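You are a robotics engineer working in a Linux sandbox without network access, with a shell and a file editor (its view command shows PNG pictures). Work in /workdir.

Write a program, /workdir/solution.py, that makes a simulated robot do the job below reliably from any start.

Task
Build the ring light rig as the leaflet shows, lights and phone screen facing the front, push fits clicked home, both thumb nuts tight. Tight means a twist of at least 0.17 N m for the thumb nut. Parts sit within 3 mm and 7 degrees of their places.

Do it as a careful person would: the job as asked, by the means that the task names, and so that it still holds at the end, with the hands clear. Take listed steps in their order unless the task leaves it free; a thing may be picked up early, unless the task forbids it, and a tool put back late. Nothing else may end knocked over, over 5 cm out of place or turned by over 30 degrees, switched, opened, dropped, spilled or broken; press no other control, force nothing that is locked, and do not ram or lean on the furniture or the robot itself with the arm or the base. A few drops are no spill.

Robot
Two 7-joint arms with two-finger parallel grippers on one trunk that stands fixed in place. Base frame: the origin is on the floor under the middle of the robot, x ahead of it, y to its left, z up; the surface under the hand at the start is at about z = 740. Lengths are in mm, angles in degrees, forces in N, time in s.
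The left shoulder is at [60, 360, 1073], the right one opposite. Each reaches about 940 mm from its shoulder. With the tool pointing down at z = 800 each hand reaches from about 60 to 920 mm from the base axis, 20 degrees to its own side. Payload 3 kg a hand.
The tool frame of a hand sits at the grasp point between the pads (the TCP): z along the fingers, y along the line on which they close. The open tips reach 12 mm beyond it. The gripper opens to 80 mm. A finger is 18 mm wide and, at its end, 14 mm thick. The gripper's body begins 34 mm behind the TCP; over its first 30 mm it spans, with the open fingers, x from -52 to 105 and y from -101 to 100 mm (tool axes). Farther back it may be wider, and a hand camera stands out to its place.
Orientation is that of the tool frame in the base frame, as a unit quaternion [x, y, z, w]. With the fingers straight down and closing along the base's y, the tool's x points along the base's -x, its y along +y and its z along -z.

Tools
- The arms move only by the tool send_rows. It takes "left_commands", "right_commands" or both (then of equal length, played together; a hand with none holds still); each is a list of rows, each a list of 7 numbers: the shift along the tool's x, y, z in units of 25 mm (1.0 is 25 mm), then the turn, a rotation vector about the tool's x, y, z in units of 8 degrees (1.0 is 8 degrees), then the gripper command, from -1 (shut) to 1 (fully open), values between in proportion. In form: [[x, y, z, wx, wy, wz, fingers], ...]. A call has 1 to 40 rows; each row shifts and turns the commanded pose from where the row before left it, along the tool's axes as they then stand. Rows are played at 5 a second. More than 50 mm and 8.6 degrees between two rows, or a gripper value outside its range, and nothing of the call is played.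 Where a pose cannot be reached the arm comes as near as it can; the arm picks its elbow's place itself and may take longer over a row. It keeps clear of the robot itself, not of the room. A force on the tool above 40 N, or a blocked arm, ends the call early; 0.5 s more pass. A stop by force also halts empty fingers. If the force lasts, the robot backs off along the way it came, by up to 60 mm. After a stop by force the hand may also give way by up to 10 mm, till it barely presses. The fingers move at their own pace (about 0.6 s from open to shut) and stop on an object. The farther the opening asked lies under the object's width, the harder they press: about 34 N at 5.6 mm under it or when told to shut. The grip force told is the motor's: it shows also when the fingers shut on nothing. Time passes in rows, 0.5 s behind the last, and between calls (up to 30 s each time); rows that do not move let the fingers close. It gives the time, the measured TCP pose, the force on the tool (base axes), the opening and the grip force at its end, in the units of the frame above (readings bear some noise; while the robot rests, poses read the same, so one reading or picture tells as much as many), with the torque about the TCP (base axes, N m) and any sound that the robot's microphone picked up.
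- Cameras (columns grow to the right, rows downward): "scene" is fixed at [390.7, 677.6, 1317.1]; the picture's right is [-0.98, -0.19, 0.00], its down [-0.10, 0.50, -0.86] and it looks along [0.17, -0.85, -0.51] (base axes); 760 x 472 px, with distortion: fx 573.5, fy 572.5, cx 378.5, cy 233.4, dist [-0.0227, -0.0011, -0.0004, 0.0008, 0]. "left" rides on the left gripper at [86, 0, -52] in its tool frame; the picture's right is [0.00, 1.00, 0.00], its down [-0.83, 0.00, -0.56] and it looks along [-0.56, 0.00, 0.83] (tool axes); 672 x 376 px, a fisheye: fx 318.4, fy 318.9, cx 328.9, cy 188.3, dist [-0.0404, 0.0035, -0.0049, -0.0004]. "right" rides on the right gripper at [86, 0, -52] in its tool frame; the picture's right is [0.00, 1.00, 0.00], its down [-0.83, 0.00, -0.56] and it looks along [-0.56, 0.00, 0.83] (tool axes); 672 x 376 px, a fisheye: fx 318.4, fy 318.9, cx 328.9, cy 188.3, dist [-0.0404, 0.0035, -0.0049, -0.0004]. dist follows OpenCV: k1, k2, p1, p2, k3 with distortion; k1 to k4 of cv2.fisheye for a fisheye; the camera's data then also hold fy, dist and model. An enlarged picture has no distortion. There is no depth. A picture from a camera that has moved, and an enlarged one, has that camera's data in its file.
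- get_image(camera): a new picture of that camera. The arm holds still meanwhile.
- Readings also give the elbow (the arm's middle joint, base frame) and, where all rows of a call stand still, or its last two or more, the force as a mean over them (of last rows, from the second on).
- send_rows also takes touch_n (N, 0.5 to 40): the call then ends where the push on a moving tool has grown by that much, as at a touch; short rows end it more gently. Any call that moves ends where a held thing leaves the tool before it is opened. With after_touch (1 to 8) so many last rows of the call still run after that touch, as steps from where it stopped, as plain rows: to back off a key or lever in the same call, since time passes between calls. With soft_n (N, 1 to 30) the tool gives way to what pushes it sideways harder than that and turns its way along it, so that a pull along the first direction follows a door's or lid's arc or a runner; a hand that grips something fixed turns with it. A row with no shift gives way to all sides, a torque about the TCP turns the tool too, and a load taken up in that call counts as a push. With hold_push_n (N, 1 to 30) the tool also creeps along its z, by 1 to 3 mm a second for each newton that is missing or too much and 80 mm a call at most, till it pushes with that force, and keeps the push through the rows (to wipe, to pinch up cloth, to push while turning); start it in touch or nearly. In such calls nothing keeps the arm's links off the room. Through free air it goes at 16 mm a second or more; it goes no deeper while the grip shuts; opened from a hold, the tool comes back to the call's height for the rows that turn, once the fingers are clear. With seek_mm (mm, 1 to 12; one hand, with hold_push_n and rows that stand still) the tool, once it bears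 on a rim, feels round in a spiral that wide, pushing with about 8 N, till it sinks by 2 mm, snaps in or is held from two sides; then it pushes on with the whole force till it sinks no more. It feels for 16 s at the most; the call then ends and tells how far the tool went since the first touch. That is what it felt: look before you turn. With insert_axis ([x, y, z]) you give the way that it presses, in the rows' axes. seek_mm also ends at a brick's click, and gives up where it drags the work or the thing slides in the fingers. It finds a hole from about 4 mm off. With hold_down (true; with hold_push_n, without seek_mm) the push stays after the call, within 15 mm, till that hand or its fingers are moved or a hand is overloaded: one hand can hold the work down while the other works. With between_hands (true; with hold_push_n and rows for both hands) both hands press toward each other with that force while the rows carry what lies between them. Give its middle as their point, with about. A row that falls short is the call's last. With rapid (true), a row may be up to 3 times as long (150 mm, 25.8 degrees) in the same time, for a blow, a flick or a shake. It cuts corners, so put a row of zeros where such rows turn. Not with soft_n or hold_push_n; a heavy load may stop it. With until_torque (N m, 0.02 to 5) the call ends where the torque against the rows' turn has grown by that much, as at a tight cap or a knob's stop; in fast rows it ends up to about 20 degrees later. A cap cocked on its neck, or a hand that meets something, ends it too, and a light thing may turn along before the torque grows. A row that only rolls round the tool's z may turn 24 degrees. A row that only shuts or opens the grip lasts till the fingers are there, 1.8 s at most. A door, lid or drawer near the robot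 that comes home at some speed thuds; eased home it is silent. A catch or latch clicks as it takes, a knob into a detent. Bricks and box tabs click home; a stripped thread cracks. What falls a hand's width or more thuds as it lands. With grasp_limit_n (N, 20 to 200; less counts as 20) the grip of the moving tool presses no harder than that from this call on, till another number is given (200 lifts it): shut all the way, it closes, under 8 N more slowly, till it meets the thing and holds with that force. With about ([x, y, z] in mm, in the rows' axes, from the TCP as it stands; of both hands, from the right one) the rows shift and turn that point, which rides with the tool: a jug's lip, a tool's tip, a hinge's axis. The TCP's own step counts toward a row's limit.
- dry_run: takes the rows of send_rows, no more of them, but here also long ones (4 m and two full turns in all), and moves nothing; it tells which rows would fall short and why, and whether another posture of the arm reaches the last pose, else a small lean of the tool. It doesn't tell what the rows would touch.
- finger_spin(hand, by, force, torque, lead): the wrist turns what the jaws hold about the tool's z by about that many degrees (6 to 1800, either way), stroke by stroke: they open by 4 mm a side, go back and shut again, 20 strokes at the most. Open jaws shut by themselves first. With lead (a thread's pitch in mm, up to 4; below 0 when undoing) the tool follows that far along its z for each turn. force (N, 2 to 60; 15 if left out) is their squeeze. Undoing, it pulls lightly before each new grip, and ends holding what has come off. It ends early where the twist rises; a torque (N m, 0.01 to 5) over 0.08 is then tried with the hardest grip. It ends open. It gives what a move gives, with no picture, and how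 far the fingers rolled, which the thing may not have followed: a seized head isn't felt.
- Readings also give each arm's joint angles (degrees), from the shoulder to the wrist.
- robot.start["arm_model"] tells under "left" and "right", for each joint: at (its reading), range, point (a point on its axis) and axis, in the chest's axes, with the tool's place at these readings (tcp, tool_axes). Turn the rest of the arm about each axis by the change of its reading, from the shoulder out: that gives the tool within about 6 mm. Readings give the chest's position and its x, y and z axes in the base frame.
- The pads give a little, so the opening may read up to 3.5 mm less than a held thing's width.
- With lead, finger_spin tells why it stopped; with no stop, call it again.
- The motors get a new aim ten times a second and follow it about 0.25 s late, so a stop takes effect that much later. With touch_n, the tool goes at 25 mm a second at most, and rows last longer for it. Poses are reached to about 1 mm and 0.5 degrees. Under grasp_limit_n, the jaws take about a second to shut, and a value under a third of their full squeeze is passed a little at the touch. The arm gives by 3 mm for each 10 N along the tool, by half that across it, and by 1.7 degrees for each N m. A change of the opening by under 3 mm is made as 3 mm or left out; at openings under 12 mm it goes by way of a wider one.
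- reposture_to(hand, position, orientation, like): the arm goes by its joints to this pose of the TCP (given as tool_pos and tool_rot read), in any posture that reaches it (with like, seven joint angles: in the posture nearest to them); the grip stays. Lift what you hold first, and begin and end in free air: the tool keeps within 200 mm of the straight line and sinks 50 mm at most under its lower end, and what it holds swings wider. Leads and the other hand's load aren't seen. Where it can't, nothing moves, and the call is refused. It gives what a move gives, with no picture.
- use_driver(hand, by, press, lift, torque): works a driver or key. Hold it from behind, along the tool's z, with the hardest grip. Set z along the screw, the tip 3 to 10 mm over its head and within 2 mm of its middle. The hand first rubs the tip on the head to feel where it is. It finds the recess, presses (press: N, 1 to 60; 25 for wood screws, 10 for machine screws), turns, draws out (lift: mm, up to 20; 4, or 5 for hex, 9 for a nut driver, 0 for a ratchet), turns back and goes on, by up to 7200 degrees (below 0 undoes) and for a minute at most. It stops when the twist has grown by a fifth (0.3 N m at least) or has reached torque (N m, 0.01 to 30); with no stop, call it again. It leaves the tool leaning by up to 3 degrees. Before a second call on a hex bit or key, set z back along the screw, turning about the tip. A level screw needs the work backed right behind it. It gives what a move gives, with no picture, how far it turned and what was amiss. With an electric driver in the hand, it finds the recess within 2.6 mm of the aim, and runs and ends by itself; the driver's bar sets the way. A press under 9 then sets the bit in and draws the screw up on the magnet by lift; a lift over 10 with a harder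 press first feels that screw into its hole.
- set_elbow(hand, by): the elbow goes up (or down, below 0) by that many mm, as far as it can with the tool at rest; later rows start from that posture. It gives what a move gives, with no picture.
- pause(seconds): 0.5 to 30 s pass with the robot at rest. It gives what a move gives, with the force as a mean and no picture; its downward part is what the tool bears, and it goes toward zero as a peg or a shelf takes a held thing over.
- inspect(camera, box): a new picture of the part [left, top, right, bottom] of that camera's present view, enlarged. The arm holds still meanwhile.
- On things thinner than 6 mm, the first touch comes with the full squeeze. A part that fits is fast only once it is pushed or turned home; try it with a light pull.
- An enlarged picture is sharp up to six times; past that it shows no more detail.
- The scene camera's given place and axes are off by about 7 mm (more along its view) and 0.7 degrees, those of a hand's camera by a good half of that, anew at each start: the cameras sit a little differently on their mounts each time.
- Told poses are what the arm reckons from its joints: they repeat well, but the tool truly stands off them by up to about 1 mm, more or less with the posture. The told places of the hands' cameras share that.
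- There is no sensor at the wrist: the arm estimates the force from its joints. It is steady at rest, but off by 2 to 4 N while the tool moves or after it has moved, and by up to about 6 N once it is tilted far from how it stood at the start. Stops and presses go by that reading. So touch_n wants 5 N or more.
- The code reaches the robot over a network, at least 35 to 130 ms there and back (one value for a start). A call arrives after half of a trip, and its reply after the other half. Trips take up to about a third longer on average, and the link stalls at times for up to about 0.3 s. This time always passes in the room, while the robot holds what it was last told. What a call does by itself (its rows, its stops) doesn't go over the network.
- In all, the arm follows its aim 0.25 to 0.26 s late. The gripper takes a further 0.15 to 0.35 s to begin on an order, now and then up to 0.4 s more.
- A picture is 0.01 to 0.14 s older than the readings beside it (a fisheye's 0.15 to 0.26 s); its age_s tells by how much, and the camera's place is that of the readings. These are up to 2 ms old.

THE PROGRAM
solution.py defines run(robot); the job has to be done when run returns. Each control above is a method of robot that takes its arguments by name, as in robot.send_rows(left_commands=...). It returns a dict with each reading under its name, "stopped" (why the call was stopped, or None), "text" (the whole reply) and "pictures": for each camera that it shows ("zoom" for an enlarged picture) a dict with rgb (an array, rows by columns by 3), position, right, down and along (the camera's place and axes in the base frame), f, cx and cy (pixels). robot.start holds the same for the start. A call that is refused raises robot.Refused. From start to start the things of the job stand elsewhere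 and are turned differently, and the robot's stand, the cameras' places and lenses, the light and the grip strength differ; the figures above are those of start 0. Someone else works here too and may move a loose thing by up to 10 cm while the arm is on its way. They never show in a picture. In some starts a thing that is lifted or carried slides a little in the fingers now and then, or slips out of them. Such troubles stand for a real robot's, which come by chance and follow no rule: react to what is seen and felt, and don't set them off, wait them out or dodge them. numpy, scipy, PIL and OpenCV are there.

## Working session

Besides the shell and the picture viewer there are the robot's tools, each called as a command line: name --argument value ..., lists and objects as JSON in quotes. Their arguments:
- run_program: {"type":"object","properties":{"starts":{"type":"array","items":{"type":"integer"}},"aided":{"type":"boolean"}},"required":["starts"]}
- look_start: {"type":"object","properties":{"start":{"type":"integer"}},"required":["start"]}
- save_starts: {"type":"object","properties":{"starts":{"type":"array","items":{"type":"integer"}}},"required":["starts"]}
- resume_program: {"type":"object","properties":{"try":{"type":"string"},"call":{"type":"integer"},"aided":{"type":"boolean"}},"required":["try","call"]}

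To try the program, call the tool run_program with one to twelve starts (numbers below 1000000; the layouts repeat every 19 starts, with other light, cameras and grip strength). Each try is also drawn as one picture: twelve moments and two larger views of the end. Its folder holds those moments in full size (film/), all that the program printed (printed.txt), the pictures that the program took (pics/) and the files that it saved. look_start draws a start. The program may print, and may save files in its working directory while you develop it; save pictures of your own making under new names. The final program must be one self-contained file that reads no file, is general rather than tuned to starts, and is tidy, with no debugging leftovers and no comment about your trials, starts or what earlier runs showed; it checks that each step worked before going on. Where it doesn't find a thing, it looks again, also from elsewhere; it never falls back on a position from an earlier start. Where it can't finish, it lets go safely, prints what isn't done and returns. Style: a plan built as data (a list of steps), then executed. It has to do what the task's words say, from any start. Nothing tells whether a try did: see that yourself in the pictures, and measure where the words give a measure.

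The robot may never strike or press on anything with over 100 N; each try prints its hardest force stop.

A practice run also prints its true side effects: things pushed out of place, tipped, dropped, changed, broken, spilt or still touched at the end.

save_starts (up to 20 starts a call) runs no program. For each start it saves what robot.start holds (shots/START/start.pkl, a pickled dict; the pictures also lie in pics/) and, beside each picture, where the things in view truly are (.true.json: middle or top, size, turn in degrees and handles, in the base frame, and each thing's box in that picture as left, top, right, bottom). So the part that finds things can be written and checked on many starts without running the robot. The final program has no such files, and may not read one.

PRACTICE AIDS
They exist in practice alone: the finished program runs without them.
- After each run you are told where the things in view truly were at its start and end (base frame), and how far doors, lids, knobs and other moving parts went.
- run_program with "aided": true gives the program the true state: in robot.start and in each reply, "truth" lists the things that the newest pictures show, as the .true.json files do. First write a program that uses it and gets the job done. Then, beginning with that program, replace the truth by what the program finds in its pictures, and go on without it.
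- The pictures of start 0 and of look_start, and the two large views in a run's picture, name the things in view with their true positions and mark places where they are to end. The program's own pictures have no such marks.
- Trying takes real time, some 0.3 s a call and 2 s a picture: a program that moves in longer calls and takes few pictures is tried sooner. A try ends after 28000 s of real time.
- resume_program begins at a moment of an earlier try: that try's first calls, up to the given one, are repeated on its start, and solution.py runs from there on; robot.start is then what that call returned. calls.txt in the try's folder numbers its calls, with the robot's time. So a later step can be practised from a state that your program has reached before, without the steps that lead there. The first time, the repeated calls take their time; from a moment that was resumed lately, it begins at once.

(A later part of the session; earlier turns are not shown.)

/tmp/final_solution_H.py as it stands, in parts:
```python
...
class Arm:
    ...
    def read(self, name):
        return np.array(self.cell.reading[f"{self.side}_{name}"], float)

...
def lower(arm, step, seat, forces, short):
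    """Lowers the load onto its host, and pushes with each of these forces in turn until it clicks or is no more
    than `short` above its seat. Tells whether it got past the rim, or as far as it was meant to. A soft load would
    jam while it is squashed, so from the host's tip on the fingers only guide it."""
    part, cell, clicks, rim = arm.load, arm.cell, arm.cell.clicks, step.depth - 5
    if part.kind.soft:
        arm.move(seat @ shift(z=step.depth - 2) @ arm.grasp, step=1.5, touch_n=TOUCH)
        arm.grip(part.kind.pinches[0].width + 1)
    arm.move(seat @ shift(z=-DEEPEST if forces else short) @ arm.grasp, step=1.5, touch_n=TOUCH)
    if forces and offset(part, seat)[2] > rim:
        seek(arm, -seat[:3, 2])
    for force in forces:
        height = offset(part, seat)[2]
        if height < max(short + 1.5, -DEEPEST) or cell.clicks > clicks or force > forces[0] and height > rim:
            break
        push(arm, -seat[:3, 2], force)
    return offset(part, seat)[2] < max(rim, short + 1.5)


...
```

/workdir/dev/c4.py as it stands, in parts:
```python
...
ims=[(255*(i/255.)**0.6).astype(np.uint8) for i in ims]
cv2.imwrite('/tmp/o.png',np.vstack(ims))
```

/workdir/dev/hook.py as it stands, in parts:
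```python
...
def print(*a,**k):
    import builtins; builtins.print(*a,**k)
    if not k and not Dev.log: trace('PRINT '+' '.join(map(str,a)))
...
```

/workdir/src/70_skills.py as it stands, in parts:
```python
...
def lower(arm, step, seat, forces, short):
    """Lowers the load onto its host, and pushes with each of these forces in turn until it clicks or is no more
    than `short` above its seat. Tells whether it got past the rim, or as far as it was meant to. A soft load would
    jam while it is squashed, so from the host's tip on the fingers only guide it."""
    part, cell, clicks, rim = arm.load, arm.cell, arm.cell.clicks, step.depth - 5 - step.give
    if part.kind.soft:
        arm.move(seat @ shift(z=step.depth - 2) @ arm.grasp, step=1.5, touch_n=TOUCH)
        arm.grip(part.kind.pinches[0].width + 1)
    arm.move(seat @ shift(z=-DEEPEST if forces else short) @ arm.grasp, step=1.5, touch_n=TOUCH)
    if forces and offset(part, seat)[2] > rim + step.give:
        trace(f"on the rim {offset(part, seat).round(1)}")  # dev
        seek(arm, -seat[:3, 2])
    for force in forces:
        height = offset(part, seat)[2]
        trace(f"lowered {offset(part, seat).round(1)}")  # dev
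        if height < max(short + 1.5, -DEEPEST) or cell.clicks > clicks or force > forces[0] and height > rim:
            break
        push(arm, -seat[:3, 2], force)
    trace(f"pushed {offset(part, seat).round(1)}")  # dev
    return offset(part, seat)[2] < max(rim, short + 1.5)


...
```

```bash
cd /workdir; python3 - <<'E'
def sub(f,a,b):
    s=open(f).read(); assert s.count(a)==1,(f,a,s.count(a)); open(f,'w').write(s.replace(a,b))
f='src/70_skills.py'
sub(f,'''    part, cell, clicks, rim = arm.load, arm.cell, arm.cell.clicks, step.depth - 5 - step.give
''','''    part, cell, clicks, rim = arm.load, arm.cell, arm.cell.clicks, step.depth - 5
    sunken_rim = rim - step.give
''')
sub(f,"[2] > rim + step.give:","[2] > rim:")
sub(f,"force > forces[0] and height > rim:","force > forces[0] and height > sunken_rim:")
sub(f,"[2] < max(rim, short + 1.5)","[2] < max(sunken_rim, short + 1.5)")
E
python3 dev/build.py final; python3 dev/lint.py | tail -2; diff /tmp/final_solution_H.py solution.py; cp solution.py /tmp/final_solution_I.py; rm -rf /tmp/src_I; cp -r src /tmp/src_I; md5sum solution.py; python3 -c "
import runpy; g=runpy.run_path('solution.py'); print([(s.part,s.give) for s in g['PLAN'] if s.give])"
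```

```text
2556 lines
UNDEFINED in cost_at {'wish', 'cell'}
long 0 blank3 0 dev ['trace('] end 'is built.")\n'
2219a2220
>     sunken_rim = rim - step.give
2228c2229
<         if height < max(short + 1.5, -DEEPEST) or cell.clicks > clicks or force > forces[0] and height > rim:
---
>         if height < max(short + 1.5, -DEEPEST) or cell.clicks > clicks or force > forces[0] and height > sunken_rim:
2231c2232
<     return offset(part, seat)[2] < max(rim, short + 1.5)
---
>     return offset(part, seat)[2] < max(sunken_rim, short + 1.5)
2493,2494c2494,2496
< # A part goes on its host, at `seat` in the host's frame, coming straight down over the last `depth` mm.
< Step = namedtuple("Step", "skill part host seat depth", defaults=[None, None, None])
---
> # A part goes on its host, at `seat` in the host's frame, coming straight down over the last `depth` mm. At the end
> # of the cross bar, which rocks on the column, the host sinks by up to `give` mm under the push.
> Step = namedtuple("Step", "skill part host seat depth give", defaults=[None, None, None, 0])
2506c2508
<     Step(push_on, "microphone", "microphone holder", (-56, 0, 6), 26),
---
>     Step(push_on, "microphone", "microphone holder", (-56, 0, 6), 26, give=16),
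cc54a75ca96c67a0865b2fc96409b16e  solution.py
[('microphone', 16)]
```

run_program --starts '[228,229,230,231,232,235,236,238,240,242,243,245]'

```text
start 228: the program ran to its end; ended at 1684 s after 825 calls; force stops 0; side effects: none; picture: runs/056_start228/film.png
truly, at the start (base frame, mm): weighted base middle [657.0, -228.0, 761.0], turned 176.0 degrees; cross bar middle [736.0, 108.0, 756.0], turned 96.0 degrees; microphone holder middle [618.0, 104.0, 756.0], turned 28.0 degrees; fill light middle [469.0, 69.0, 766.0], turned -107.0 degrees; pink phone middle [807.0, -416.0, 823.0], turned -121.0 degrees; square column middle [486.0, -412.0, 802.0], turned -116.0 degrees; thumb nut middle [513.0, -171.0, 748.0], turned -102.0 degrees; thumb nut middle [471.0, -267.0, 748.0], turned 29.0 degrees; microphone middle [811.0, -160.0, 751.0], turned -176.0 degrees; foam windshield middle [590.0, -104.0, 758.0], turned 126.0 degrees; ring light middle [603.0, -602.0, 752.0], turned -56.0 degrees; phone cradle middle [638.0, -390.0, 753.0], turned 110.0 degrees; phone rest middle [807.0, -416.0, 755.0], turned -121.0 degrees
truly, at the end (base frame, mm): weighted base middle [670.0, -226.0, 761.0], turned -105.0 degrees; cross bar middle [656.0, -223.0, 865.0], turned -104.0 degrees; microphone holder middle [703.0, -133.0, 878.0], turned -104.0 degrees; fill light middle [654.0, -330.0, 888.0], turned -104.0 degrees; pink phone middle [628.0, -216.0, 959.0], turned -103.0 degrees; square column middle [679.0, -229.0, 822.0], turned -104.0 degrees; thumb nut middle [662.0, -297.0, 876.0], turned -82.0 degrees; thumb nut middle [696.0, -161.0, 876.0], turned 42.0 degrees; microphone middle [709.0, -108.0, 904.0], turned 105.0 degrees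; foam windshield middle [708.0, -108.0, 936.0], turned 18.0 degrees; ring light middle [679.0, -229.0, 955.0], turned -104.0 degrees; phone cradle middle [629.0, -216.0, 889.0], turned 78.0 degrees
loose parts: the phone cradle slipped out of the fingers
foam windshield: the foam windshield sits askew
The rig is built.

start 229: the program ran to its end; ended at 1461 s after 703 calls; force stops 0; side effects: none; picture: runs/056_start229/film.png
truly, at the start (base frame, mm): weighted base middle [706.0, -244.0, 761.0], turned 64.0 degrees; cross bar middle [702.0, -45.0, 756.0], turned 177.0 degrees; microphone holder middle [451.0, -159.0, 756.0], turned -106.0 degrees; fill light middle [499.0, 124.0, 766.0], turned -102.0 degrees; pink phone middle [676.0, -448.0, 823.0], turned -61.0 degrees; square column middle [573.0, -419.0, 802.0], turned -123.0 degrees; thumb nut middle [552.0, -213.0, 748.0], turned 33.0 degrees; thumb nut middle [555.0, -323.0, 748.0], turned -131.0 degrees; microphone middle [473.0, 12.0, 751.0], turned 21.0 degrees; foam windshield middle [769.0, 124.0, 758.0], turned -164.0 degrees; ring light middle [741.0, -602.0, 752.0], turned -90.0 degrees; phone cradle middle [515.0, -550.0, 753.0], turned -62.0 degrees; phone rest middle [676.0, -448.0, 755.0], turned -61.0 degrees
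truly, at the end (base frame, mm): weighted base middle [729.0, -225.0, 761.0], turned -105.0 degrees; cross bar middle [715.0, -221.0, 865.0], turned -104.0 degrees; microphone holder middle [763.0, -131.0, 878.0], turned -104.0 degrees; fill light middle [712.0, -328.0, 888.0], turned -104.0 degrees; pink phone middle [687.0, -215.0, 959.0], turned -105.0 degrees; square column middle [738.0, -227.0, 822.0], turned -104.0 degrees; thumb nut middle [755.0, -159.0, 876.0], turned 38.0 degrees; thumb nut middle [721.0, -295.0, 876.0], turned -102.0 degrees; microphone middle [769.0, -107.0, 904.0], turned 137.0 degrees; foam windshield middle [768.0, -107.0, 936.0], turned -168.0 degrees; ring light middle [738.0, -227.0, 955.0], turned -104.0 degrees; phone cradle middle [688.0, -214.0, 889.0], turned 75.0 degrees
cross bar: the cross bar slipped out of the fingers
The rig is built.

start 230: the program ran to its end; ended at 1533 s after 741 calls; force stops 0; side effects: none; picture: runs/056_start230/film.png
truly, at the start (base frame, mm): weighted base middle [674.0, -246.0, 761.0], turned 179.0 degrees; cross bar middle [687.0, 94.0, 756.0], turned 106.0 degrees; microphone holder middle [564.0, -358.0, 756.0], turned -7.0 degrees; fill light middle [516.0, 88.0, 766.0], turned -154.0 degrees; pink phone middle [718.0, -420.0, 823.0], turned -66.0 degrees; square column middle [478.0, -417.0, 802.0], turned -86.0 degrees; thumb nut middle [539.0, -226.0, 748.0], turned -50.0 degrees; thumb nut middle [428.0, -228.0, 748.0], turned -82.0 degrees; microphone middle [733.0, -116.0, 751.0], turned -47.0 degrees; foam windshield middle [558.0, -114.0, 758.0], turned 12.0 degrees; ring light middle [603.0, -592.0, 752.0], turned -88.0 degrees; phone cradle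 middle [425.0, -525.0, 753.0], turned 1.0 degrees; phone rest middle [718.0, -420.0, 755.0], turned -66.0 degrees
truly, at the end (base frame, mm): weighted base middle [675.0, -247.0, 761.0], turned 179.0 degrees; cross bar middle [675.0, -233.0, 865.0], turned 179.0 degrees; microphone holder middle [774.0, -259.0, 878.0], turned 179.0 degrees; fill light middle [570.0, -254.0, 888.0], turned 179.0 degrees; pink phone middle [675.0, -204.0, 959.0], turned 180.0 degrees; square column middle [674.0, -257.0, 822.0], turned -91.0 degrees; thumb nut middle [604.0, -255.0, 876.0], turned -69.0 degrees; thumb nut middle [744.0, -258.0, 876.0], turned -76.0 degrees; microphone middle [799.0, -259.0, 904.0], turned -91.0 degrees; foam windshield middle [799.0, -259.0, 936.0], turned -87.0 degrees; ring light middle [675.0, -257.0, 955.0], turned 179.0 degrees; phone cradle middle [675.0, -204.0, 889.0], turned 1.0 degrees
foam windshield: the foam windshield sits askew
The rig is built.

start 231: the program ran to its end; ended at 1595 s after 758 calls; force stops 0; side effects: none; picture: runs/056_start231/film.png
truly, at the start (base frame, mm): weighted base middle [750.0, -257.0, 761.0], turned -74.0 degrees; cross bar middle [804.0, 95.0, 756.0], turned 91.0 degrees; microphone holder middle [547.0, -122.0, 756.0], turned 48.0 degrees; fill light middle [643.0, 71.0, 766.0], turned 6.0 degrees; pink phone middle [778.0, -444.0, 823.0], turned -79.0 degrees; square column middle [487.0, -346.0, 802.0], turned -65.0 degrees; thumb nut middle [653.0, -94.0, 748.0], turned -8.0 degrees; thumb nut middle [540.0, -261.0, 748.0], turned -155.0 degrees; microphone middle [502.0, -8.0, 751.0], turned -51.0 degrees; foam windshield middle [706.0, 227.0, 758.0],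 turned -140.0 degrees; ring light middle [683.0, -593.0, 752.0], turned -90.0 degrees; phone cradle middle [673.0, -424.0, 753.0], turned 21.0 degrees; phone rest middle [778.0, -444.0, 755.0], turned -79.0 degrees
truly, at the end (base frame, mm): weighted base middle [670.0, -239.0, 761.0], turned -105.0 degrees; cross bar middle [656.0, -236.0, 865.0], turned -105.0 degrees; microphone holder middle [706.0, -147.0, 878.0], turned -105.0 degrees; fill light middle [652.0, -343.0, 888.0], turned -105.0 degrees; pink phone middle [628.0, -228.0, 959.0], turned -105.0 degrees; square column middle [679.0, -242.0, 822.0], turned -15.0 degrees; thumb nut middle [661.0, -310.0, 876.0], turned -45.0 degrees; thumb nut middle [698.0, -175.0, 876.0], turned -140.0 degrees; microphone middle [713.0, -122.0, 904.0], turned -46.0 degrees; foam windshield middle [712.0, -122.0, 936.0], turned 124.0 degrees; ring light middle [679.0, -242.0, 955.0], turned -105.0 degrees; phone cradle middle [629.0, -228.0, 889.0], turned 75.0 degrees
second thumb nut: the second thumb nut slipped out of the fingers
The rig is built.

start 232: the program ran to its end; ended at 1487 s after 765 calls; force stops 0; side effects: none; picture: runs/056_start232/film.png
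truly, at the start (base frame, mm): weighted base middle [790.0, -125.0, 761.0], turned -53.0 degrees; cross bar middle [862.0, 161.0, 756.0], turned 66.0 degrees; microphone holder middle [686.0, 77.0, 756.0], turned -5.0 degrees; fill light middle [646.0, 215.0, 766.0], turned -107.0 degrees; pink phone middle [892.0, -324.0, 823.0], turned -77.0 degrees; square column middle [726.0, -287.0, 802.0], turned -80.0 degrees; thumb nut middle [577.0, -108.0, 748.0], turned -80.0 degrees; thumb nut middle [627.0, -257.0, 748.0], turned 15.0 degrees; microphone middle [568.0, 155.0, 751.0], turned 36.0 degrees; foam windshield middle [582.0, 48.0, 758.0], turned -155.0 degrees; ring light middle [837.0, -510.0, 752.0], turned -80.0 degrees; phone cradle middle [563.0, -478.0, 753.0], turned -108.0 degrees; phone rest middle [892.0, -324.0, 755.0], turned -77.0 degrees
truly, at the end (base frame, mm): weighted base middle [711.0, -71.0, 761.0], turned -105.0 degrees; cross bar middle [697.0, -67.0, 865.0], turned -105.0 degrees; microphone holder middle [747.0, 22.0, 878.0], turned -105.0 degrees; fill light middle [693.0, -174.0, 888.0], turned -105.0 degrees; pink phone middle [669.0, -60.0, 959.0], turned -105.0 degrees; square column middle [721.0, -73.0, 822.0], turned -105.0 degrees; thumb nut middle [739.0, -6.0, 876.0], turned -75.0 degrees; thumb nut middle [702.0, -141.0, 876.0], turned 130.0 degrees; microphone middle [753.0, 46.0, 904.0], turned 75.0 degrees; foam windshield middle [753.0, 46.0, 936.0], turned 69.0 degrees; ring light middle [720.0, -73.0, 955.0], turned -106.0 degrees; phone cradle middle [670.0, -60.0, 889.0], turned 75.0 degrees
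fill light: the fill light sits askew
fill light: the fill light sits askew
The rig is built.

start 235: the program ran to its end; ended at 1525 s after 725 calls; force stops 0; side effects: none; picture: runs/056_start235/film.png
truly, at the start (base frame, mm): weighted base middle [675.0, -222.0, 761.0], turned -12.0 degrees; cross bar middle [739.0, 40.0, 756.0], turned -99.0 degrees; microphone holder middle [575.0, 59.0, 756.0], turned -6.0 degrees; fill light middle [413.0, 58.0, 766.0], turned -88.0 degrees; pink phone middle [662.0, -425.0, 823.0], turned -127.0 degrees; square column middle [481.0, -305.0, 802.0], turned -107.0 degrees; thumb nut middle [426.0, -212.0, 748.0], turned -75.0 degrees; thumb nut middle [435.0, -377.0, 748.0], turned 138.0 degrees; microphone middle [506.0, -135.0, 751.0], turned 171.0 degrees; foam windshield middle [479.0, -30.0, 758.0], turned 32.0 degrees; ring light middle [627.0, -604.0, 752.0], turned -106.0 degrees; phone cradle middle [382.0, -465.0, 753.0], turned 82.0 degrees; phone rest middle [662.0, -425.0, 755.0], turned -127.0 degrees
truly, at the end (base frame, mm): weighted base middle [630.0, -75.0, 761.0], turned -90.0 degrees; cross bar middle [616.0, -75.0, 865.0], turned -90.0 degrees; microphone holder middle [640.0, 24.0, 878.0], turned -90.0 degrees; fill light middle [639.0, -180.0, 888.0], turned -90.0 degrees; pink phone middle [587.0, -75.0, 959.0], turned -91.0 degrees; square column middle [640.0, -75.0, 822.0], turned -90.0 degrees; thumb nut middle [639.0, -5.0, 876.0], turned -46.0 degrees; thumb nut middle [639.0, -145.0, 876.0], turned 153.0 degrees; microphone middle [640.0, 49.0, 904.0], turned 59.0 degrees; foam windshield middle [639.0, 49.0, 936.0], turned 28.0 degrees; ring light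 middle [640.0, -75.0, 955.0], turned -91.0 degrees; phone cradle middle [587.0, -75.0, 889.0], turned 89.0 degrees
The rig is built.

start 236: the program ran to its end; ended at 1461 s after 722 calls; force stops 0; side effects: none; picture: runs/056_start236/film.png
truly, at the start (base frame, mm): weighted base middle [736.0, -107.0, 761.0], turned 4.0 degrees; cross bar middle [740.0, 171.0, 756.0], turned -91.0 degrees; microphone holder middle [564.0, -215.0, 756.0], turned -110.0 degrees; fill light middle [479.0, 213.0, 766.0], turned -49.0 degrees; pink phone middle [698.0, -334.0, 823.0], turned -112.0 degrees; square column middle [444.0, -226.0, 802.0], turned -52.0 degrees; thumb nut middle [524.0, -113.0, 748.0], turned -35.0 degrees; thumb nut middle [460.0, -107.0, 748.0], turned -73.0 degrees; microphone middle [527.0, 120.0, 751.0], turned -43.0 degrees; foam windshield middle [522.0, -8.0, 758.0], turned 142.0 degrees; ring light middle [696.0, -502.0, 752.0], turned -95.0 degrees; phone cradle middle [522.0, -315.0, 753.0], turned 172.0 degrees; phone rest middle [698.0, -334.0, 755.0], turned -112.0 degrees
truly, at the end (base frame, mm): weighted base middle [716.0, -111.0, 761.0], turned -105.0 degrees; cross bar middle [703.0, -107.0, 865.0], turned -106.0 degrees; microphone holder middle [753.0, -19.0, 878.0], turned -106.0 degrees; fill light middle [697.0, -214.0, 888.0], turned -106.0 degrees; pink phone middle [675.0, -99.0, 959.0], turned -106.0 degrees; square column middle [726.0, -114.0, 822.0], turned -16.0 degrees; thumb nut middle [706.0, -181.0, 876.0], turned -3.0 degrees; thumb nut middle [745.0, -47.0, 876.0], turned -50.0 degrees; microphone middle [760.0, 5.0, 904.0], turned -170.0 degrees; foam windshield middle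 [759.0, 6.0, 936.0], turned 72.0 degrees; ring light middle [726.0, -114.0, 955.0], turned -106.0 degrees; phone cradle middle [676.0, -100.0, 889.0], turned 74.0 degrees
the fingers shut to 0 mm and did not find the first thumb nut
phone cradle: the phone cradle slipped out of the fingers
The rig is built.

start 238: the program ran to its end; ended at 1458 s after 732 calls; force stops 0; side effects: none; picture: runs/056_start238/film.png
truly, at the start (base frame, mm): weighted base middle [677.0, -278.0, 761.0], turned -90.0 degrees; cross bar middle [799.0, 16.0, 756.0], turned -81.0 degrees; microphone holder middle [620.0, -94.0, 756.0], turned 50.0 degrees; fill light middle [534.0, 22.0, 766.0], turned -65.0 degrees; pink phone middle [717.0, -441.0, 823.0], turned -82.0 degrees; square column middle [535.0, -501.0, 802.0], turned -105.0 degrees; thumb nut middle [560.0, -278.0, 748.0], turned 145.0 degrees; thumb nut middle [509.0, -351.0, 748.0], turned -68.0 degrees; microphone middle [827.0, -316.0, 751.0], turned 87.0 degrees; foam windshield middle [584.0, 131.0, 758.0], turned -138.0 degrees; ring light middle [653.0, -662.0, 752.0], turned -71.0 degrees; phone cradle middle [625.0, -439.0, 753.0], turned 99.0 degrees; phone rest middle [717.0, -441.0, 755.0], turned -82.0 degrees
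truly, at the end (base frame, mm): weighted base middle [704.0, -184.0, 761.0], turned -120.0 degrees; cross bar middle [692.0, -177.0, 865.0], turned -120.0 degrees; microphone holder middle [762.0, -104.0, 878.0], turned -120.0 degrees; fill light middle [660.0, -280.0, 888.0], turned -120.0 degrees; pink phone middle [667.0, -163.0, 959.0], turned -122.0 degrees; square column middle [713.0, -189.0, 822.0], turned -30.0 degrees; thumb nut middle [677.0, -250.0, 876.0], turned -177.0 degrees; thumb nut middle [748.0, -129.0, 876.0], turned -36.0 degrees; microphone middle [774.0, -82.0, 904.0], turned 120.0 degrees; foam windshield middle [774.0, -82.0, 936.0], turned 148.0 degrees; ring light middle [713.0, -189.0, 955.0], turned -120.0 degrees; phone cradle middle [667.0, -163.0, 889.0], turned 59.0 degrees
The rig is built.

start 240: the program ran to its end; ended at 1376 s after 671 calls; force stops 0; side effects: none; picture: runs/056_start240/film.png
truly, at the start (base frame, mm): weighted base middle [516.0, -74.0, 761.0], turned -9.0 degrees; cross bar middle [630.0, 204.0, 756.0], turned 83.0 degrees; microphone holder middle [546.0, -215.0, 756.0], turned -1.0 degrees; fill light middle [338.0, 144.0, 766.0], turned -90.0 degrees; pink phone middle [662.0, -272.0, 823.0], turned -53.0 degrees; square column middle [428.0, -262.0, 802.0], turned -63.0 degrees; thumb nut middle [383.0, -18.0, 748.0], turned 11.0 degrees; thumb nut middle [366.0, -229.0, 748.0], turned 27.0 degrees; microphone middle [492.0, 82.0, 751.0], turned -20.0 degrees; foam windshield middle [520.0, 230.0, 758.0], turned -62.0 degrees; ring light middle [582.0, -489.0, 752.0], turned -90.0 degrees; phone cradle middle [431.0, -340.0, 753.0], turned 30.0 degrees; phone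 rest middle [662.0, -272.0, 755.0], turned -53.0 degrees; leaflet middle [854.0, -83.0, 873.0], turned -89.0 degrees
truly, at the end (base frame, mm): weighted base middle [636.0, -80.0, 761.0], turned -120.0 degrees; cross bar middle [624.0, -74.0, 865.0], turned -120.0 degrees; microphone holder middle [694.0, 1.0, 878.0], turned -119.0 degrees; fill light middle [592.0, -176.0, 888.0], turned -120.0 degrees; pink phone middle [598.0, -60.0, 959.0], turned -120.0 degrees; square column middle [645.0, -85.0, 822.0], turned -30.0 degrees; thumb nut middle [679.0, -25.0, 876.0], turned 25.0 degrees; thumb nut middle [610.0, -146.0, 876.0], turned 31.0 degrees; microphone middle [706.0, 23.0, 904.0], turned -59.0 degrees; foam windshield middle [706.0, 23.0, 936.0], turned 154.0 degrees; ring light middle [645.0, -85.0, 955.0], turned -120.0 degrees; phone cradle middle [599.0, -60.0, 889.0], turned 61.0 degrees
The rig is built.

start 242: the program ran to its end; ended at 1496 s after 765 calls; force stops 0; side effects: none; picture: runs/056_start242/film.png
truly, at the start (base frame, mm): weighted base middle [554.0, -403.0, 761.0], turned -91.0 degrees; cross bar middle [672.0, -41.0, 756.0], turned 81.0 degrees; microphone holder middle [455.0, -48.0, 756.0], turned 61.0 degrees; fill light middle [466.0, 52.0, 766.0], turned -153.0 degrees; pink phone middle [755.0, -318.0, 823.0], turned -117.0 degrees; square column middle [445.0, -467.0, 802.0], turned -115.0 degrees; thumb nut middle [405.0, -202.0, 748.0], turned 34.0 degrees; thumb nut middle [415.0, -295.0, 748.0], turned 59.0 degrees; microphone middle [366.0, -11.0, 751.0], turned -129.0 degrees; foam windshield middle [522.0, -215.0, 758.0], turned 171.0 degrees; ring light middle [690.0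, -596.0, 752.0], turned -88.0 degrees; phone cradle middle [436.0, -572.0, 753.0], turned -98.0 degrees
truly, at the end (base frame, mm): weighted base middle [610.0, -316.0, 761.0], turned -120.0 degrees; cross bar middle [598.0, -309.0, 865.0], turned -120.0 degrees; microphone holder middle [668.0, -235.0, 878.0], turned -120.0 degrees; fill light middle [567.0, -412.0, 888.0], turned -119.0 degrees; pink phone middle [572.0, -296.0, 959.0], turned -120.0 degrees; square column middle [619.0, -321.0, 822.0], turned -120.0 degrees; thumb nut middle [653.0, -260.0, 876.0], turned -7.0 degrees; thumb nut middle [584.0, -382.0, 876.0], turned 60.0 degrees; microphone middle [680.0, -213.0, 904.0], turned -92.0 degrees; foam windshield middle [680.0, -213.0, 936.0], turned 98.0 degrees; ring light middle [619.0, -321.0, 955.0], turned -120.0 degrees; phone cradle middle [573.0, -295.0, 889.0], turned 60.0 degrees
microphone holder: the microphone holder sits askew
microphone holder: the microphone holder sits askew
The rig is built.

start 243: the program ran to its end; ended at 1606 s after 799 calls; force stops 0; side effects: none; picture: runs/056_start243/film.png
truly, at the start (base frame, mm): weighted base middle [817.0, -116.0, 761.0], turned 97.0 degrees; cross bar middle [845.0, 158.0, 756.0], turned -95.0 degrees; microphone holder middle [625.0, -34.0, 756.0], turned -104.0 degrees; fill light middle [550.0, 66.0, 766.0], turned 76.0 degrees; pink phone middle [792.0, -337.0, 823.0], turned -66.0 degrees; square column middle [703.0, -369.0, 802.0], turned -92.0 degrees; thumb nut middle [565.0, -24.0, 748.0], turned 162.0 degrees; thumb nut middle [623.0, -271.0, 748.0], turned -145.0 degrees; microphone middle [653.0, -138.0, 751.0], turned 53.0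 degrees; foam windshield middle [619.0, 171.0, 758.0], turned 42.0 degrees; ring light middle [795.0, -499.0, 752.0], turned -97.0 degrees; phone cradle middle [571.0, -359.0, 753.0], turned -109.0 degrees; phone rest middle [792.0, -337.0, 755.0], turned -66.0 degrees
truly, at the end (base frame, mm): weighted base middle [741.0, 7.0, 761.0], turned -90.0 degrees; cross bar middle [727.0, 7.0, 865.0], turned -89.0 degrees; microphone holder middle [750.0, 106.0, 878.0], turned -89.0 degrees; fill light middle [752.0, -97.0, 888.0], turned -89.0 degrees; pink phone middle [698.0, 6.0, 959.0], turned -89.0 degrees; square column middle [751.0, 7.0, 822.0], turned -90.0 degrees; thumb nut middle [750.0, 77.0, 876.0], turned -170.0 degrees; thumb nut middle [751.0, -63.0, 876.0], turned -98.0 degrees; microphone middle [749.0, 131.0, 904.0], turned -151.0 degrees; foam windshield middle [749.0, 131.0, 936.0], turned -159.0 degrees; ring light middle [751.0, 7.0, 955.0], turned -90.0 degrees; phone cradle middle [699.0, 6.0, 889.0], turned 91.0 degrees
foam windshield: the foam windshield cannot be made out in the fingers
the fingers shut to 34 mm and did not find the foam windshield
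foam windshield: the foam windshield sits askew
foam windshield: the microphone cannot be made out
foam windshield: the foam windshield is no longer where it was
The rig is built.

start 245: the program ran to its end; ended at 1548 s after 753 calls; force stops 0; side effects: none; picture: runs/056_start245/film.png
truly, at the start (base frame, mm): weighted base middle [545.0, -118.0, 761.0], turned 86.0 degrees; cross bar middle [704.0, 265.0, 756.0], turned 146.0 degrees; microphone holder middle [452.0, 57.0, 756.0], turned 133.0 degrees; fill light middle [425.0, 263.0, 766.0], turned -94.0 degrees; pink phone middle [724.0, -281.0, 823.0], turned -108.0 degrees; square column middle [543.0, -254.0, 802.0], turned -102.0 degrees; thumb nut middle [406.0, -71.0, 748.0], turned -32.0 degrees; thumb nut middle [401.0, -134.0, 748.0], turned -11.0 degrees; microphone middle [735.0, -140.0, 751.0], turned -170.0 degrees; foam windshield middle [739.0, -14.0, 758.0], turned 132.0 degrees; ring light middle [664.0, -460.0, 752.0], turned -89.0 degrees; phone cradle middle [438.0, -299.0, 753.0], turned 25.0 degrees; phone rest middle [724.0, -281.0, 755.0], turned -108.0 degrees; leaflet middle [918.0, -149.0, 873.0], turned -95.0 degrees
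truly, at the end (base frame, mm): weighted base middle [551.0, -78.0, 761.0], turned -120.0 degrees; cross bar middle [538.0, -72.0, 865.0], turned -117.0 degrees; microphone holder middle [604.0, 5.0, 878.0], turned -117.0 degrees; fill light middle [512.0, -176.0, 888.0], turned -117.0 degrees; pink phone middle [511.0, -60.0, 959.0], turned -114.0 degrees; square column middle [559.0, -83.0, 822.0], turned -119.0 degrees; thumb nut middle [528.0, -146.0, 876.0], turned -10.0 degrees; thumb nut middle [591.0, -21.0, 876.0], turned 27.0 degrees; microphone middle [615.0, 28.0, 904.0], turned -61.0 degrees; foam windshield middle [615.0, 28.0, 936.0], turned -69.0 degrees; ring light middle [559.0, -83.0, 955.0], turned -120.0 degrees; phone cradle middle [513.0, -60.0, 889.0], turned 66.0 degrees
the fingers shut to 34 mm and did not find the foam windshield
foam windshield: the foam windshield sits askew
foam windshield: the microphone cannot be made out
foam windshield: the foam windshield is no longer where it was
The rig is built.
```

```bash
cd /workdir; md5sum solution.py; python3 - <<'E'
s=open('/tmp/judge.py').read()
new='''R={228:"670 -226 761 -105;656 -223 865 -104;703 -133 878 -104;654 -330 888 -104;628 -216 959 -103;679 -229 822 -104;662 -297 876 0;696 -161 876 0;709 -108 904 0;708 -108 936 0;679 -229 955 -104;629 -216 889 78",
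229:"729 -225 761 -105;715 -221 865 -104;763 -131 878 -104;712 -328 888 -104;687 -215 959 -105;738 -227 822 -104;721 -295 876 0;755 -159 876 0;769 -107 904 0;768 -107 936 0;738 -227 955 -104;688 -214 889 75",
230:"675 -247 761 179;675 -233 865 179;774 -259 878 179;570 -254 888 179;675 -204 959 180;674 -257 822 -91;604 -255 876 0;744 -258 876 0;799 -259 904 0;799 -259 936 0;675 -257 955 179;675 -204 889 1",
231:"670 -239 761 -105;656 -236 865 -105;706 -147 878 -105;652 -343 888 -105;628 -228 959 -105;679 -242 822 -15;661 -310 876 0;698 -175 876 0;713 -122 904 0;712 -122 936 0;679 -242 955 -105;629 -228 889 75",
232:"711 -71 761 -105;697 -67 865 -105;747 22 878 -105;693 -174 888 -105;669 -60 959 -105;721 -73 822 -105;702 -141 876 0;739 -6 876 0;753 46 904 0;753 46 936 0;720 -73 955 -106;670 -60 889 75",
235:"630 -75 761 -90;616 -75 865 -90;640 24 878 -90;639 -180 888 -90;587 -75 959 -91;640 -75 822 -90;639 -145 876 0;639 -5 876 0;640 49 904 0;639 49 936 0;640 -75 955 -91;587 -75 889 89",
236:"716 -111 761 -105;703 -107 865 -106;753 -19 878 -106;697 -214 888 -106;675 -99 959 -106;726 -114 822 -16;706 -181 876 0;745 -47 876 0;760 5 904 0;759 6 936 0;726 -114 955 -106;676 -100 889 74",
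238:"704 -184 761 -120;692 -177 865 -120;762 -104 878 -120;660 -280 888 -120;667 -163 959 -122;713 -189 822 -30;677 -250 876 0;748 -129 876 0;774 -82 904 0;774 -82 936 0;713 -189 955 -120;667 -163 889 59",
240:"636 -80 761 -120;624 -74 865 -120;694 1 878 -119;592 -176 888 -120;598 -60 959 -120;645 -85 822 -30;610 -146 876 0;679 -25 876 0;706 23 904 0;706 23 936 0;645 -85 955 -120;599 -60 889 61",
242:"610 -316 761 -120;598 -309 865 -120;668 -235 878 -120;567 -412 888 -119;572 -296 959 -120;619 -321 822 -120;584 -382 876 0;653 -260 876 0;680 -213 904 0;680 -213 936 0;619 -321 955 -120;573 -295 889 60",
243:"741 7 761 -90;727 7 865 -89;750 106 878 -89;752 -97 888 -89;698 6 959 -89;751 7 822 -90;751 -63 876 0;750 77 876 0;749 131 904 0;749 131 936 0;751 7 955 -90;699 6 889 91",
245:"551 -78 761 -120;538 -72 865 -117;604 5 878 -117;512 -176 888 -117;511 -60 959 -114;559 -83 822 -119;528 -146 876 0;591 -21 876 0;615 28 904 0;615 28 936 0;559 -83 955 -120;513 -60 889 66"}
'''
exec(s[:s.index('R={')]+new+s[s.index('names='):])
import cv2,glob
ims=[]
for n in R:
    im=cv2.imread(f'/workdir/runs/056_start{n}/film.png'); im=im[600:,:640].copy(); im=cv2.resize(im,(560,350),interpolation=cv2.INTER_AREA); cv2.putText(im,str(n),(5,340),0,0.8,(0,0,255),2); ims.append(im)
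import os; print(sorted(os.listdir('/workdir/runs/056_start230/film')))
ims=[]
for n in R:
    f=sorted(x for x in glob.glob(f'/workdir/runs/056_start{n}/film/*') if os.path.basename(x)[0].isdigit())[-1]
    im=cv2.imread(f); im=cv2.resize(im,(560,350),interpolation=cv2.INTER_AREA); cv2.putText(im,str(n),(5,340),0,0.8,(0,0,255),2); ims.append(im)
cv2.imwrite('/tmp/o.png',np.vstack([np.hstack(ims[k:k+3]) for k in range(0,12,3)]))
E
```

```text
cc54a75ca96c67a0865b2fc96409b16e  solution.py
228 worst foam 4.4 yaw 3.0 [[2.1, -2.2], [0.8, 1.5], [1.9, -2.9]]
229 worst foam 3.5 yaw 1.0 [[0.9, -1.5], [0.1, 0.2], [1.7, -1.9]]
230 worst mic 1.8 yaw 2.0 [[1.3, 0.3], [1.1, -1.2], [1.8, -0.2]]
231 worst holder 2.5 yaw 0.0 [[2.3, 1.0], [1.4, -0.5], [1.9, 1.3]]
232 worst mic 2.1 yaw 1.0 [[1.4, 0.7], [0.4, -0.7], [2.1, 0.3]]
235 worst foam 2.2 yaw 1.0 [[1.5, 0.0], [1.2, -1.0], [2.0, 0.0]]
236 worst mic 3.6 yaw 1.0 [[2.1, 1.9], [0.7, -1.7], [2.6, 2.5]]
238 worst mic 2.7 yaw 2.0 [[2.2, 0.2], [1.4, -0.1], [2.7, -0.4]]
240 worst mic 2.0 yaw 1.0 [[1.4, -0.3], [1.4, -0.1], [1.8, -0.9]]
242 worst mic 2.0 yaw 1.0 [[1.4, -0.3], [0.9, 0.8], [1.8, -0.9]]
243 worst mic 2.8 yaw 1.0 [[1.5, -1.0], [0.2, 1.0], [2.0, -2.0]]
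245 worst mic 7.9 yaw 6.0 [[2.1, -5.6], [0.6, 5.2], [2.2, -7.6]]
each part against its host
column mean [ 0.1 -0.1] max 0.9
bar mean [0. 0.] max 0.9
holder mean [1.6 0.1] max 2.2
fill mean [ 0.8 -0.2] max 1.6
nutA mean [ 0.2 -0.2] max 1.0
nutB mean [ 0.3 -0.2] max 1.0
mic mean [ 0.4 -0.3] max 1.0
foam mean [ 0.  -0.4] max 1.4
ring mean [-0.1 -0.1] max 1.0
cradle mean [ 0.3 -0.3] max 1.2
phone mean [ 0.3 -0.7] max 2.0
['00_0s.png', '01_56s.png', '02_123s.png', '03_174s.png', '04_253s.png', '05_352s.png', '06_496s.png', '07_691s.png', '08_958s.png', '09_1123s.png', '10_1314s.png', '11_1533s.png']
```

View /tmp/o.png

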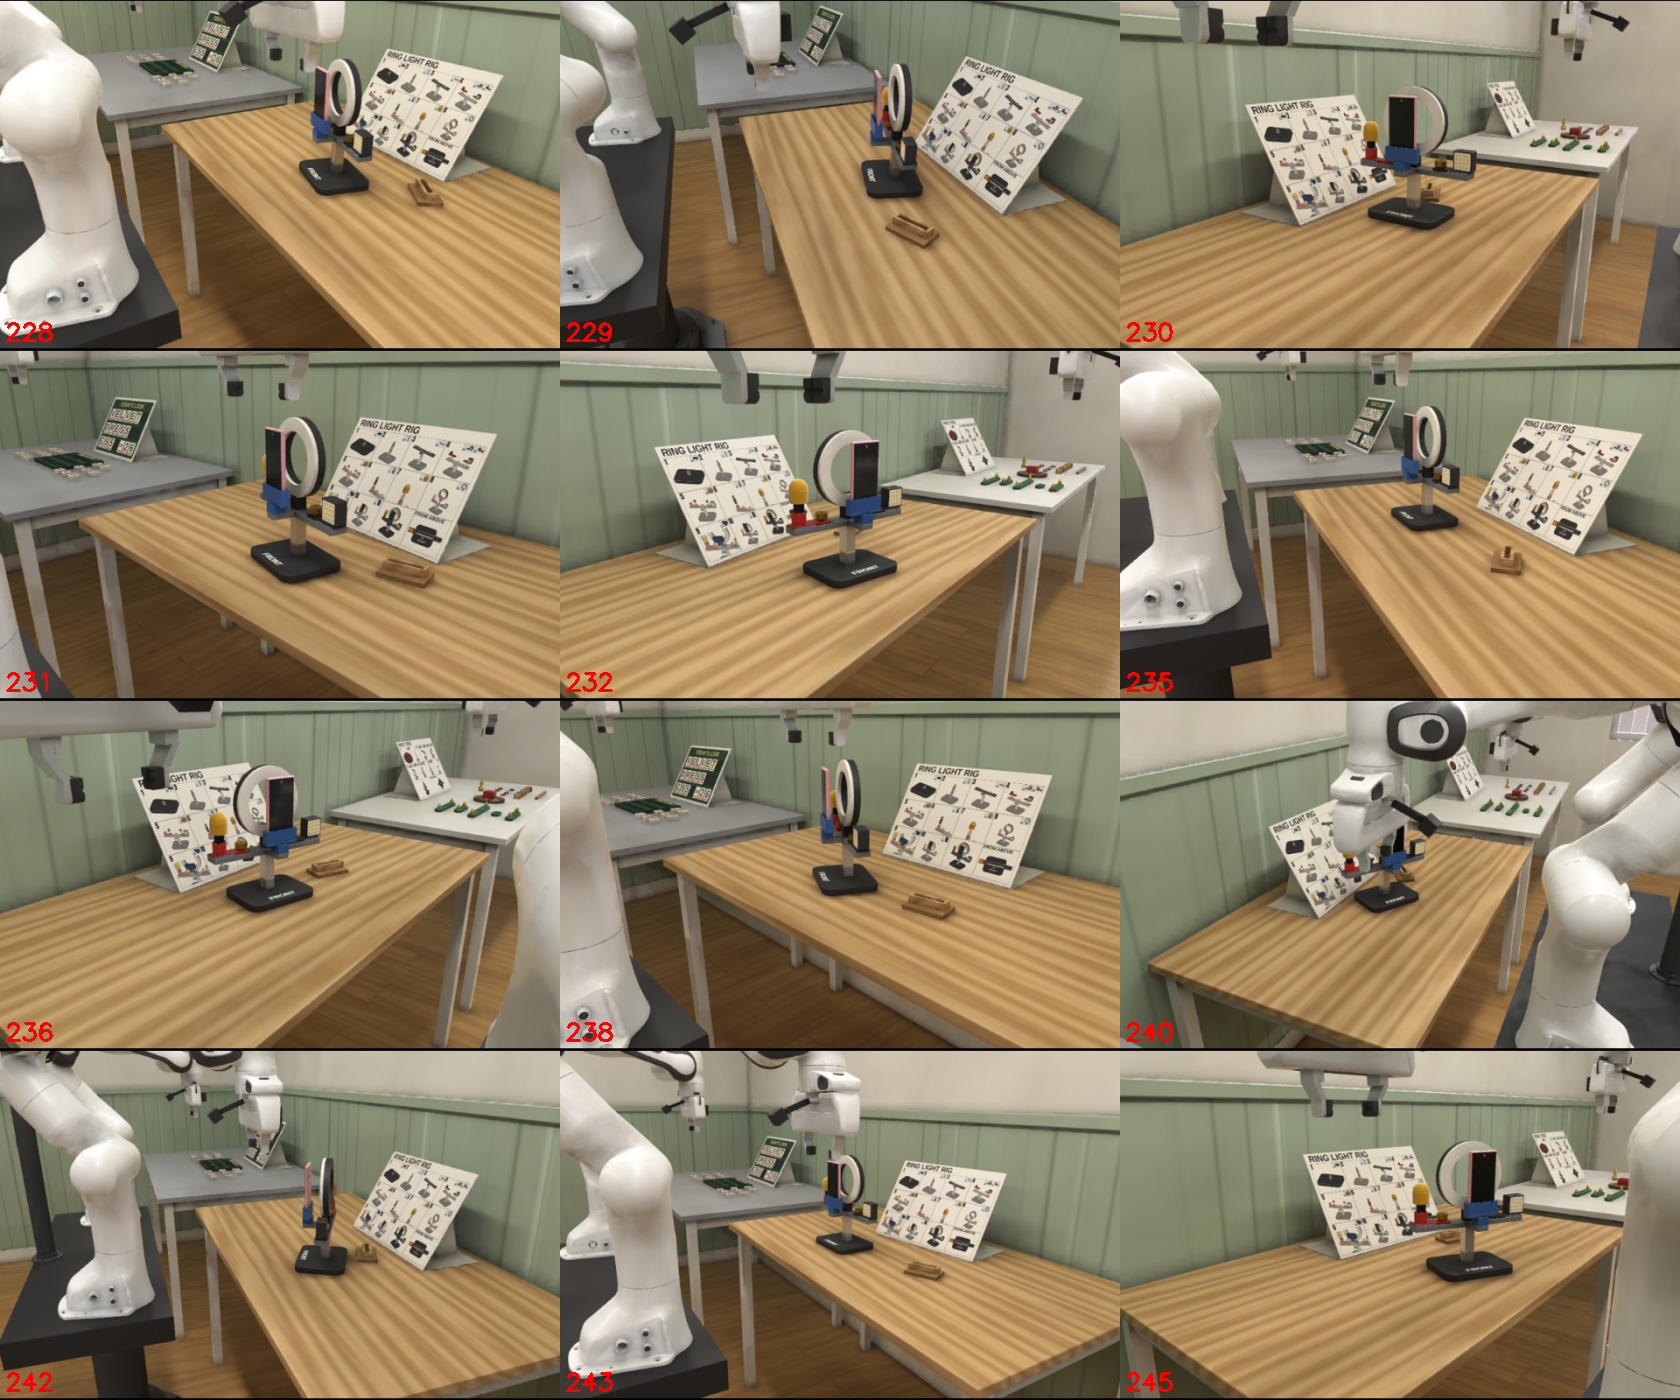

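```bash
cd /workdir; ls runs/056_start240/film; tail -5 runs/056_start240/calls.txt; rm -f final_backup.py; cmp solution.py runs/056_start245/solution.py && echo same; grep -nE "open\(|pickle|truth|# dev|DEBUG|start [0-9]|trial" solution.py; sed -n 1,14p solution.py; python3 -c "
import cv2; cv2.imwrite('/tmp/o.png',cv2.imread('runs/056_start240/film.png')[400:])"
```

```text
00_0s.png
01_54s.png
02_120s.png
03_155s.png
04_218s.png
05_317s.png
06_448s.png
07_633s.png
08_895s.png
09_1052s.png
10_1230s.png
11_1376s.png
667 1361.9 s get_image
668 1370.4 s reposture_to
669 1372.3 s reposture_to
670 1374.6 s reposture_to
671 1376.2 s reposture_to
same
"""Builds the ring light rig with two arms.

The hand cameras find the parts by colour and measure them by fitting their shapes to the pictures' edges.
Grasps, handovers and ways through the air are planned against everything that was found. PLAN, at the end
of this file, lists the leaflet's steps; run() carries them out, checks each one and repeats it if it failed.
"""

import copy
import itertools
from collections import Counter, namedtuple
from functools import cached_property, partial

import cv2
import numpy as np
```

View /tmp/o.png

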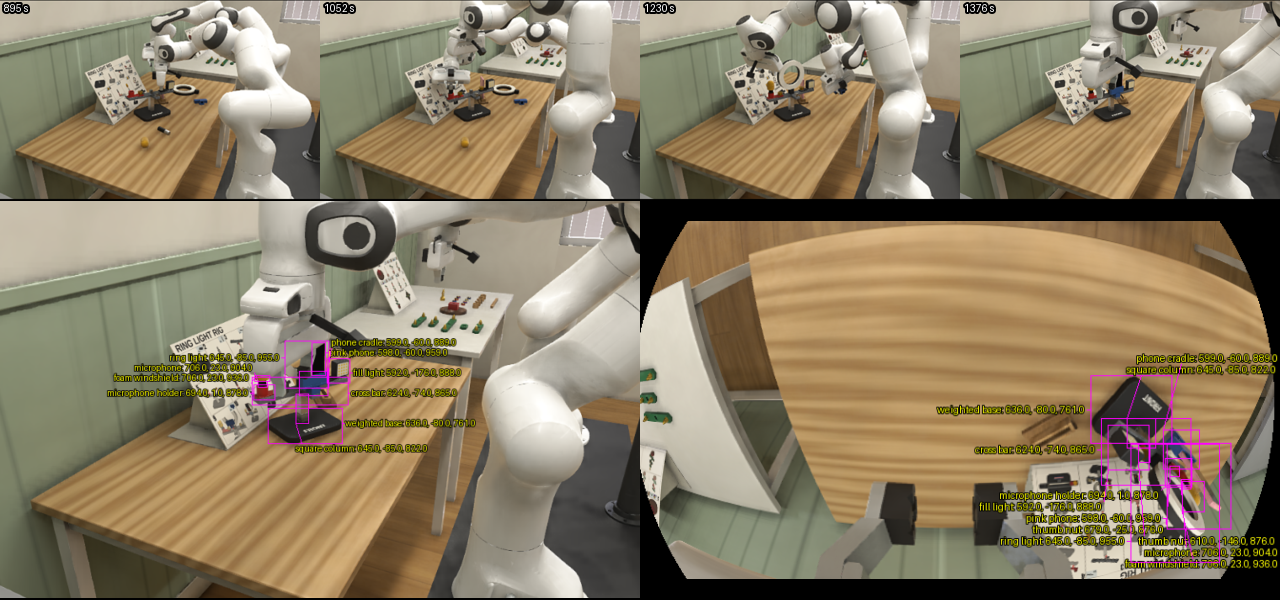

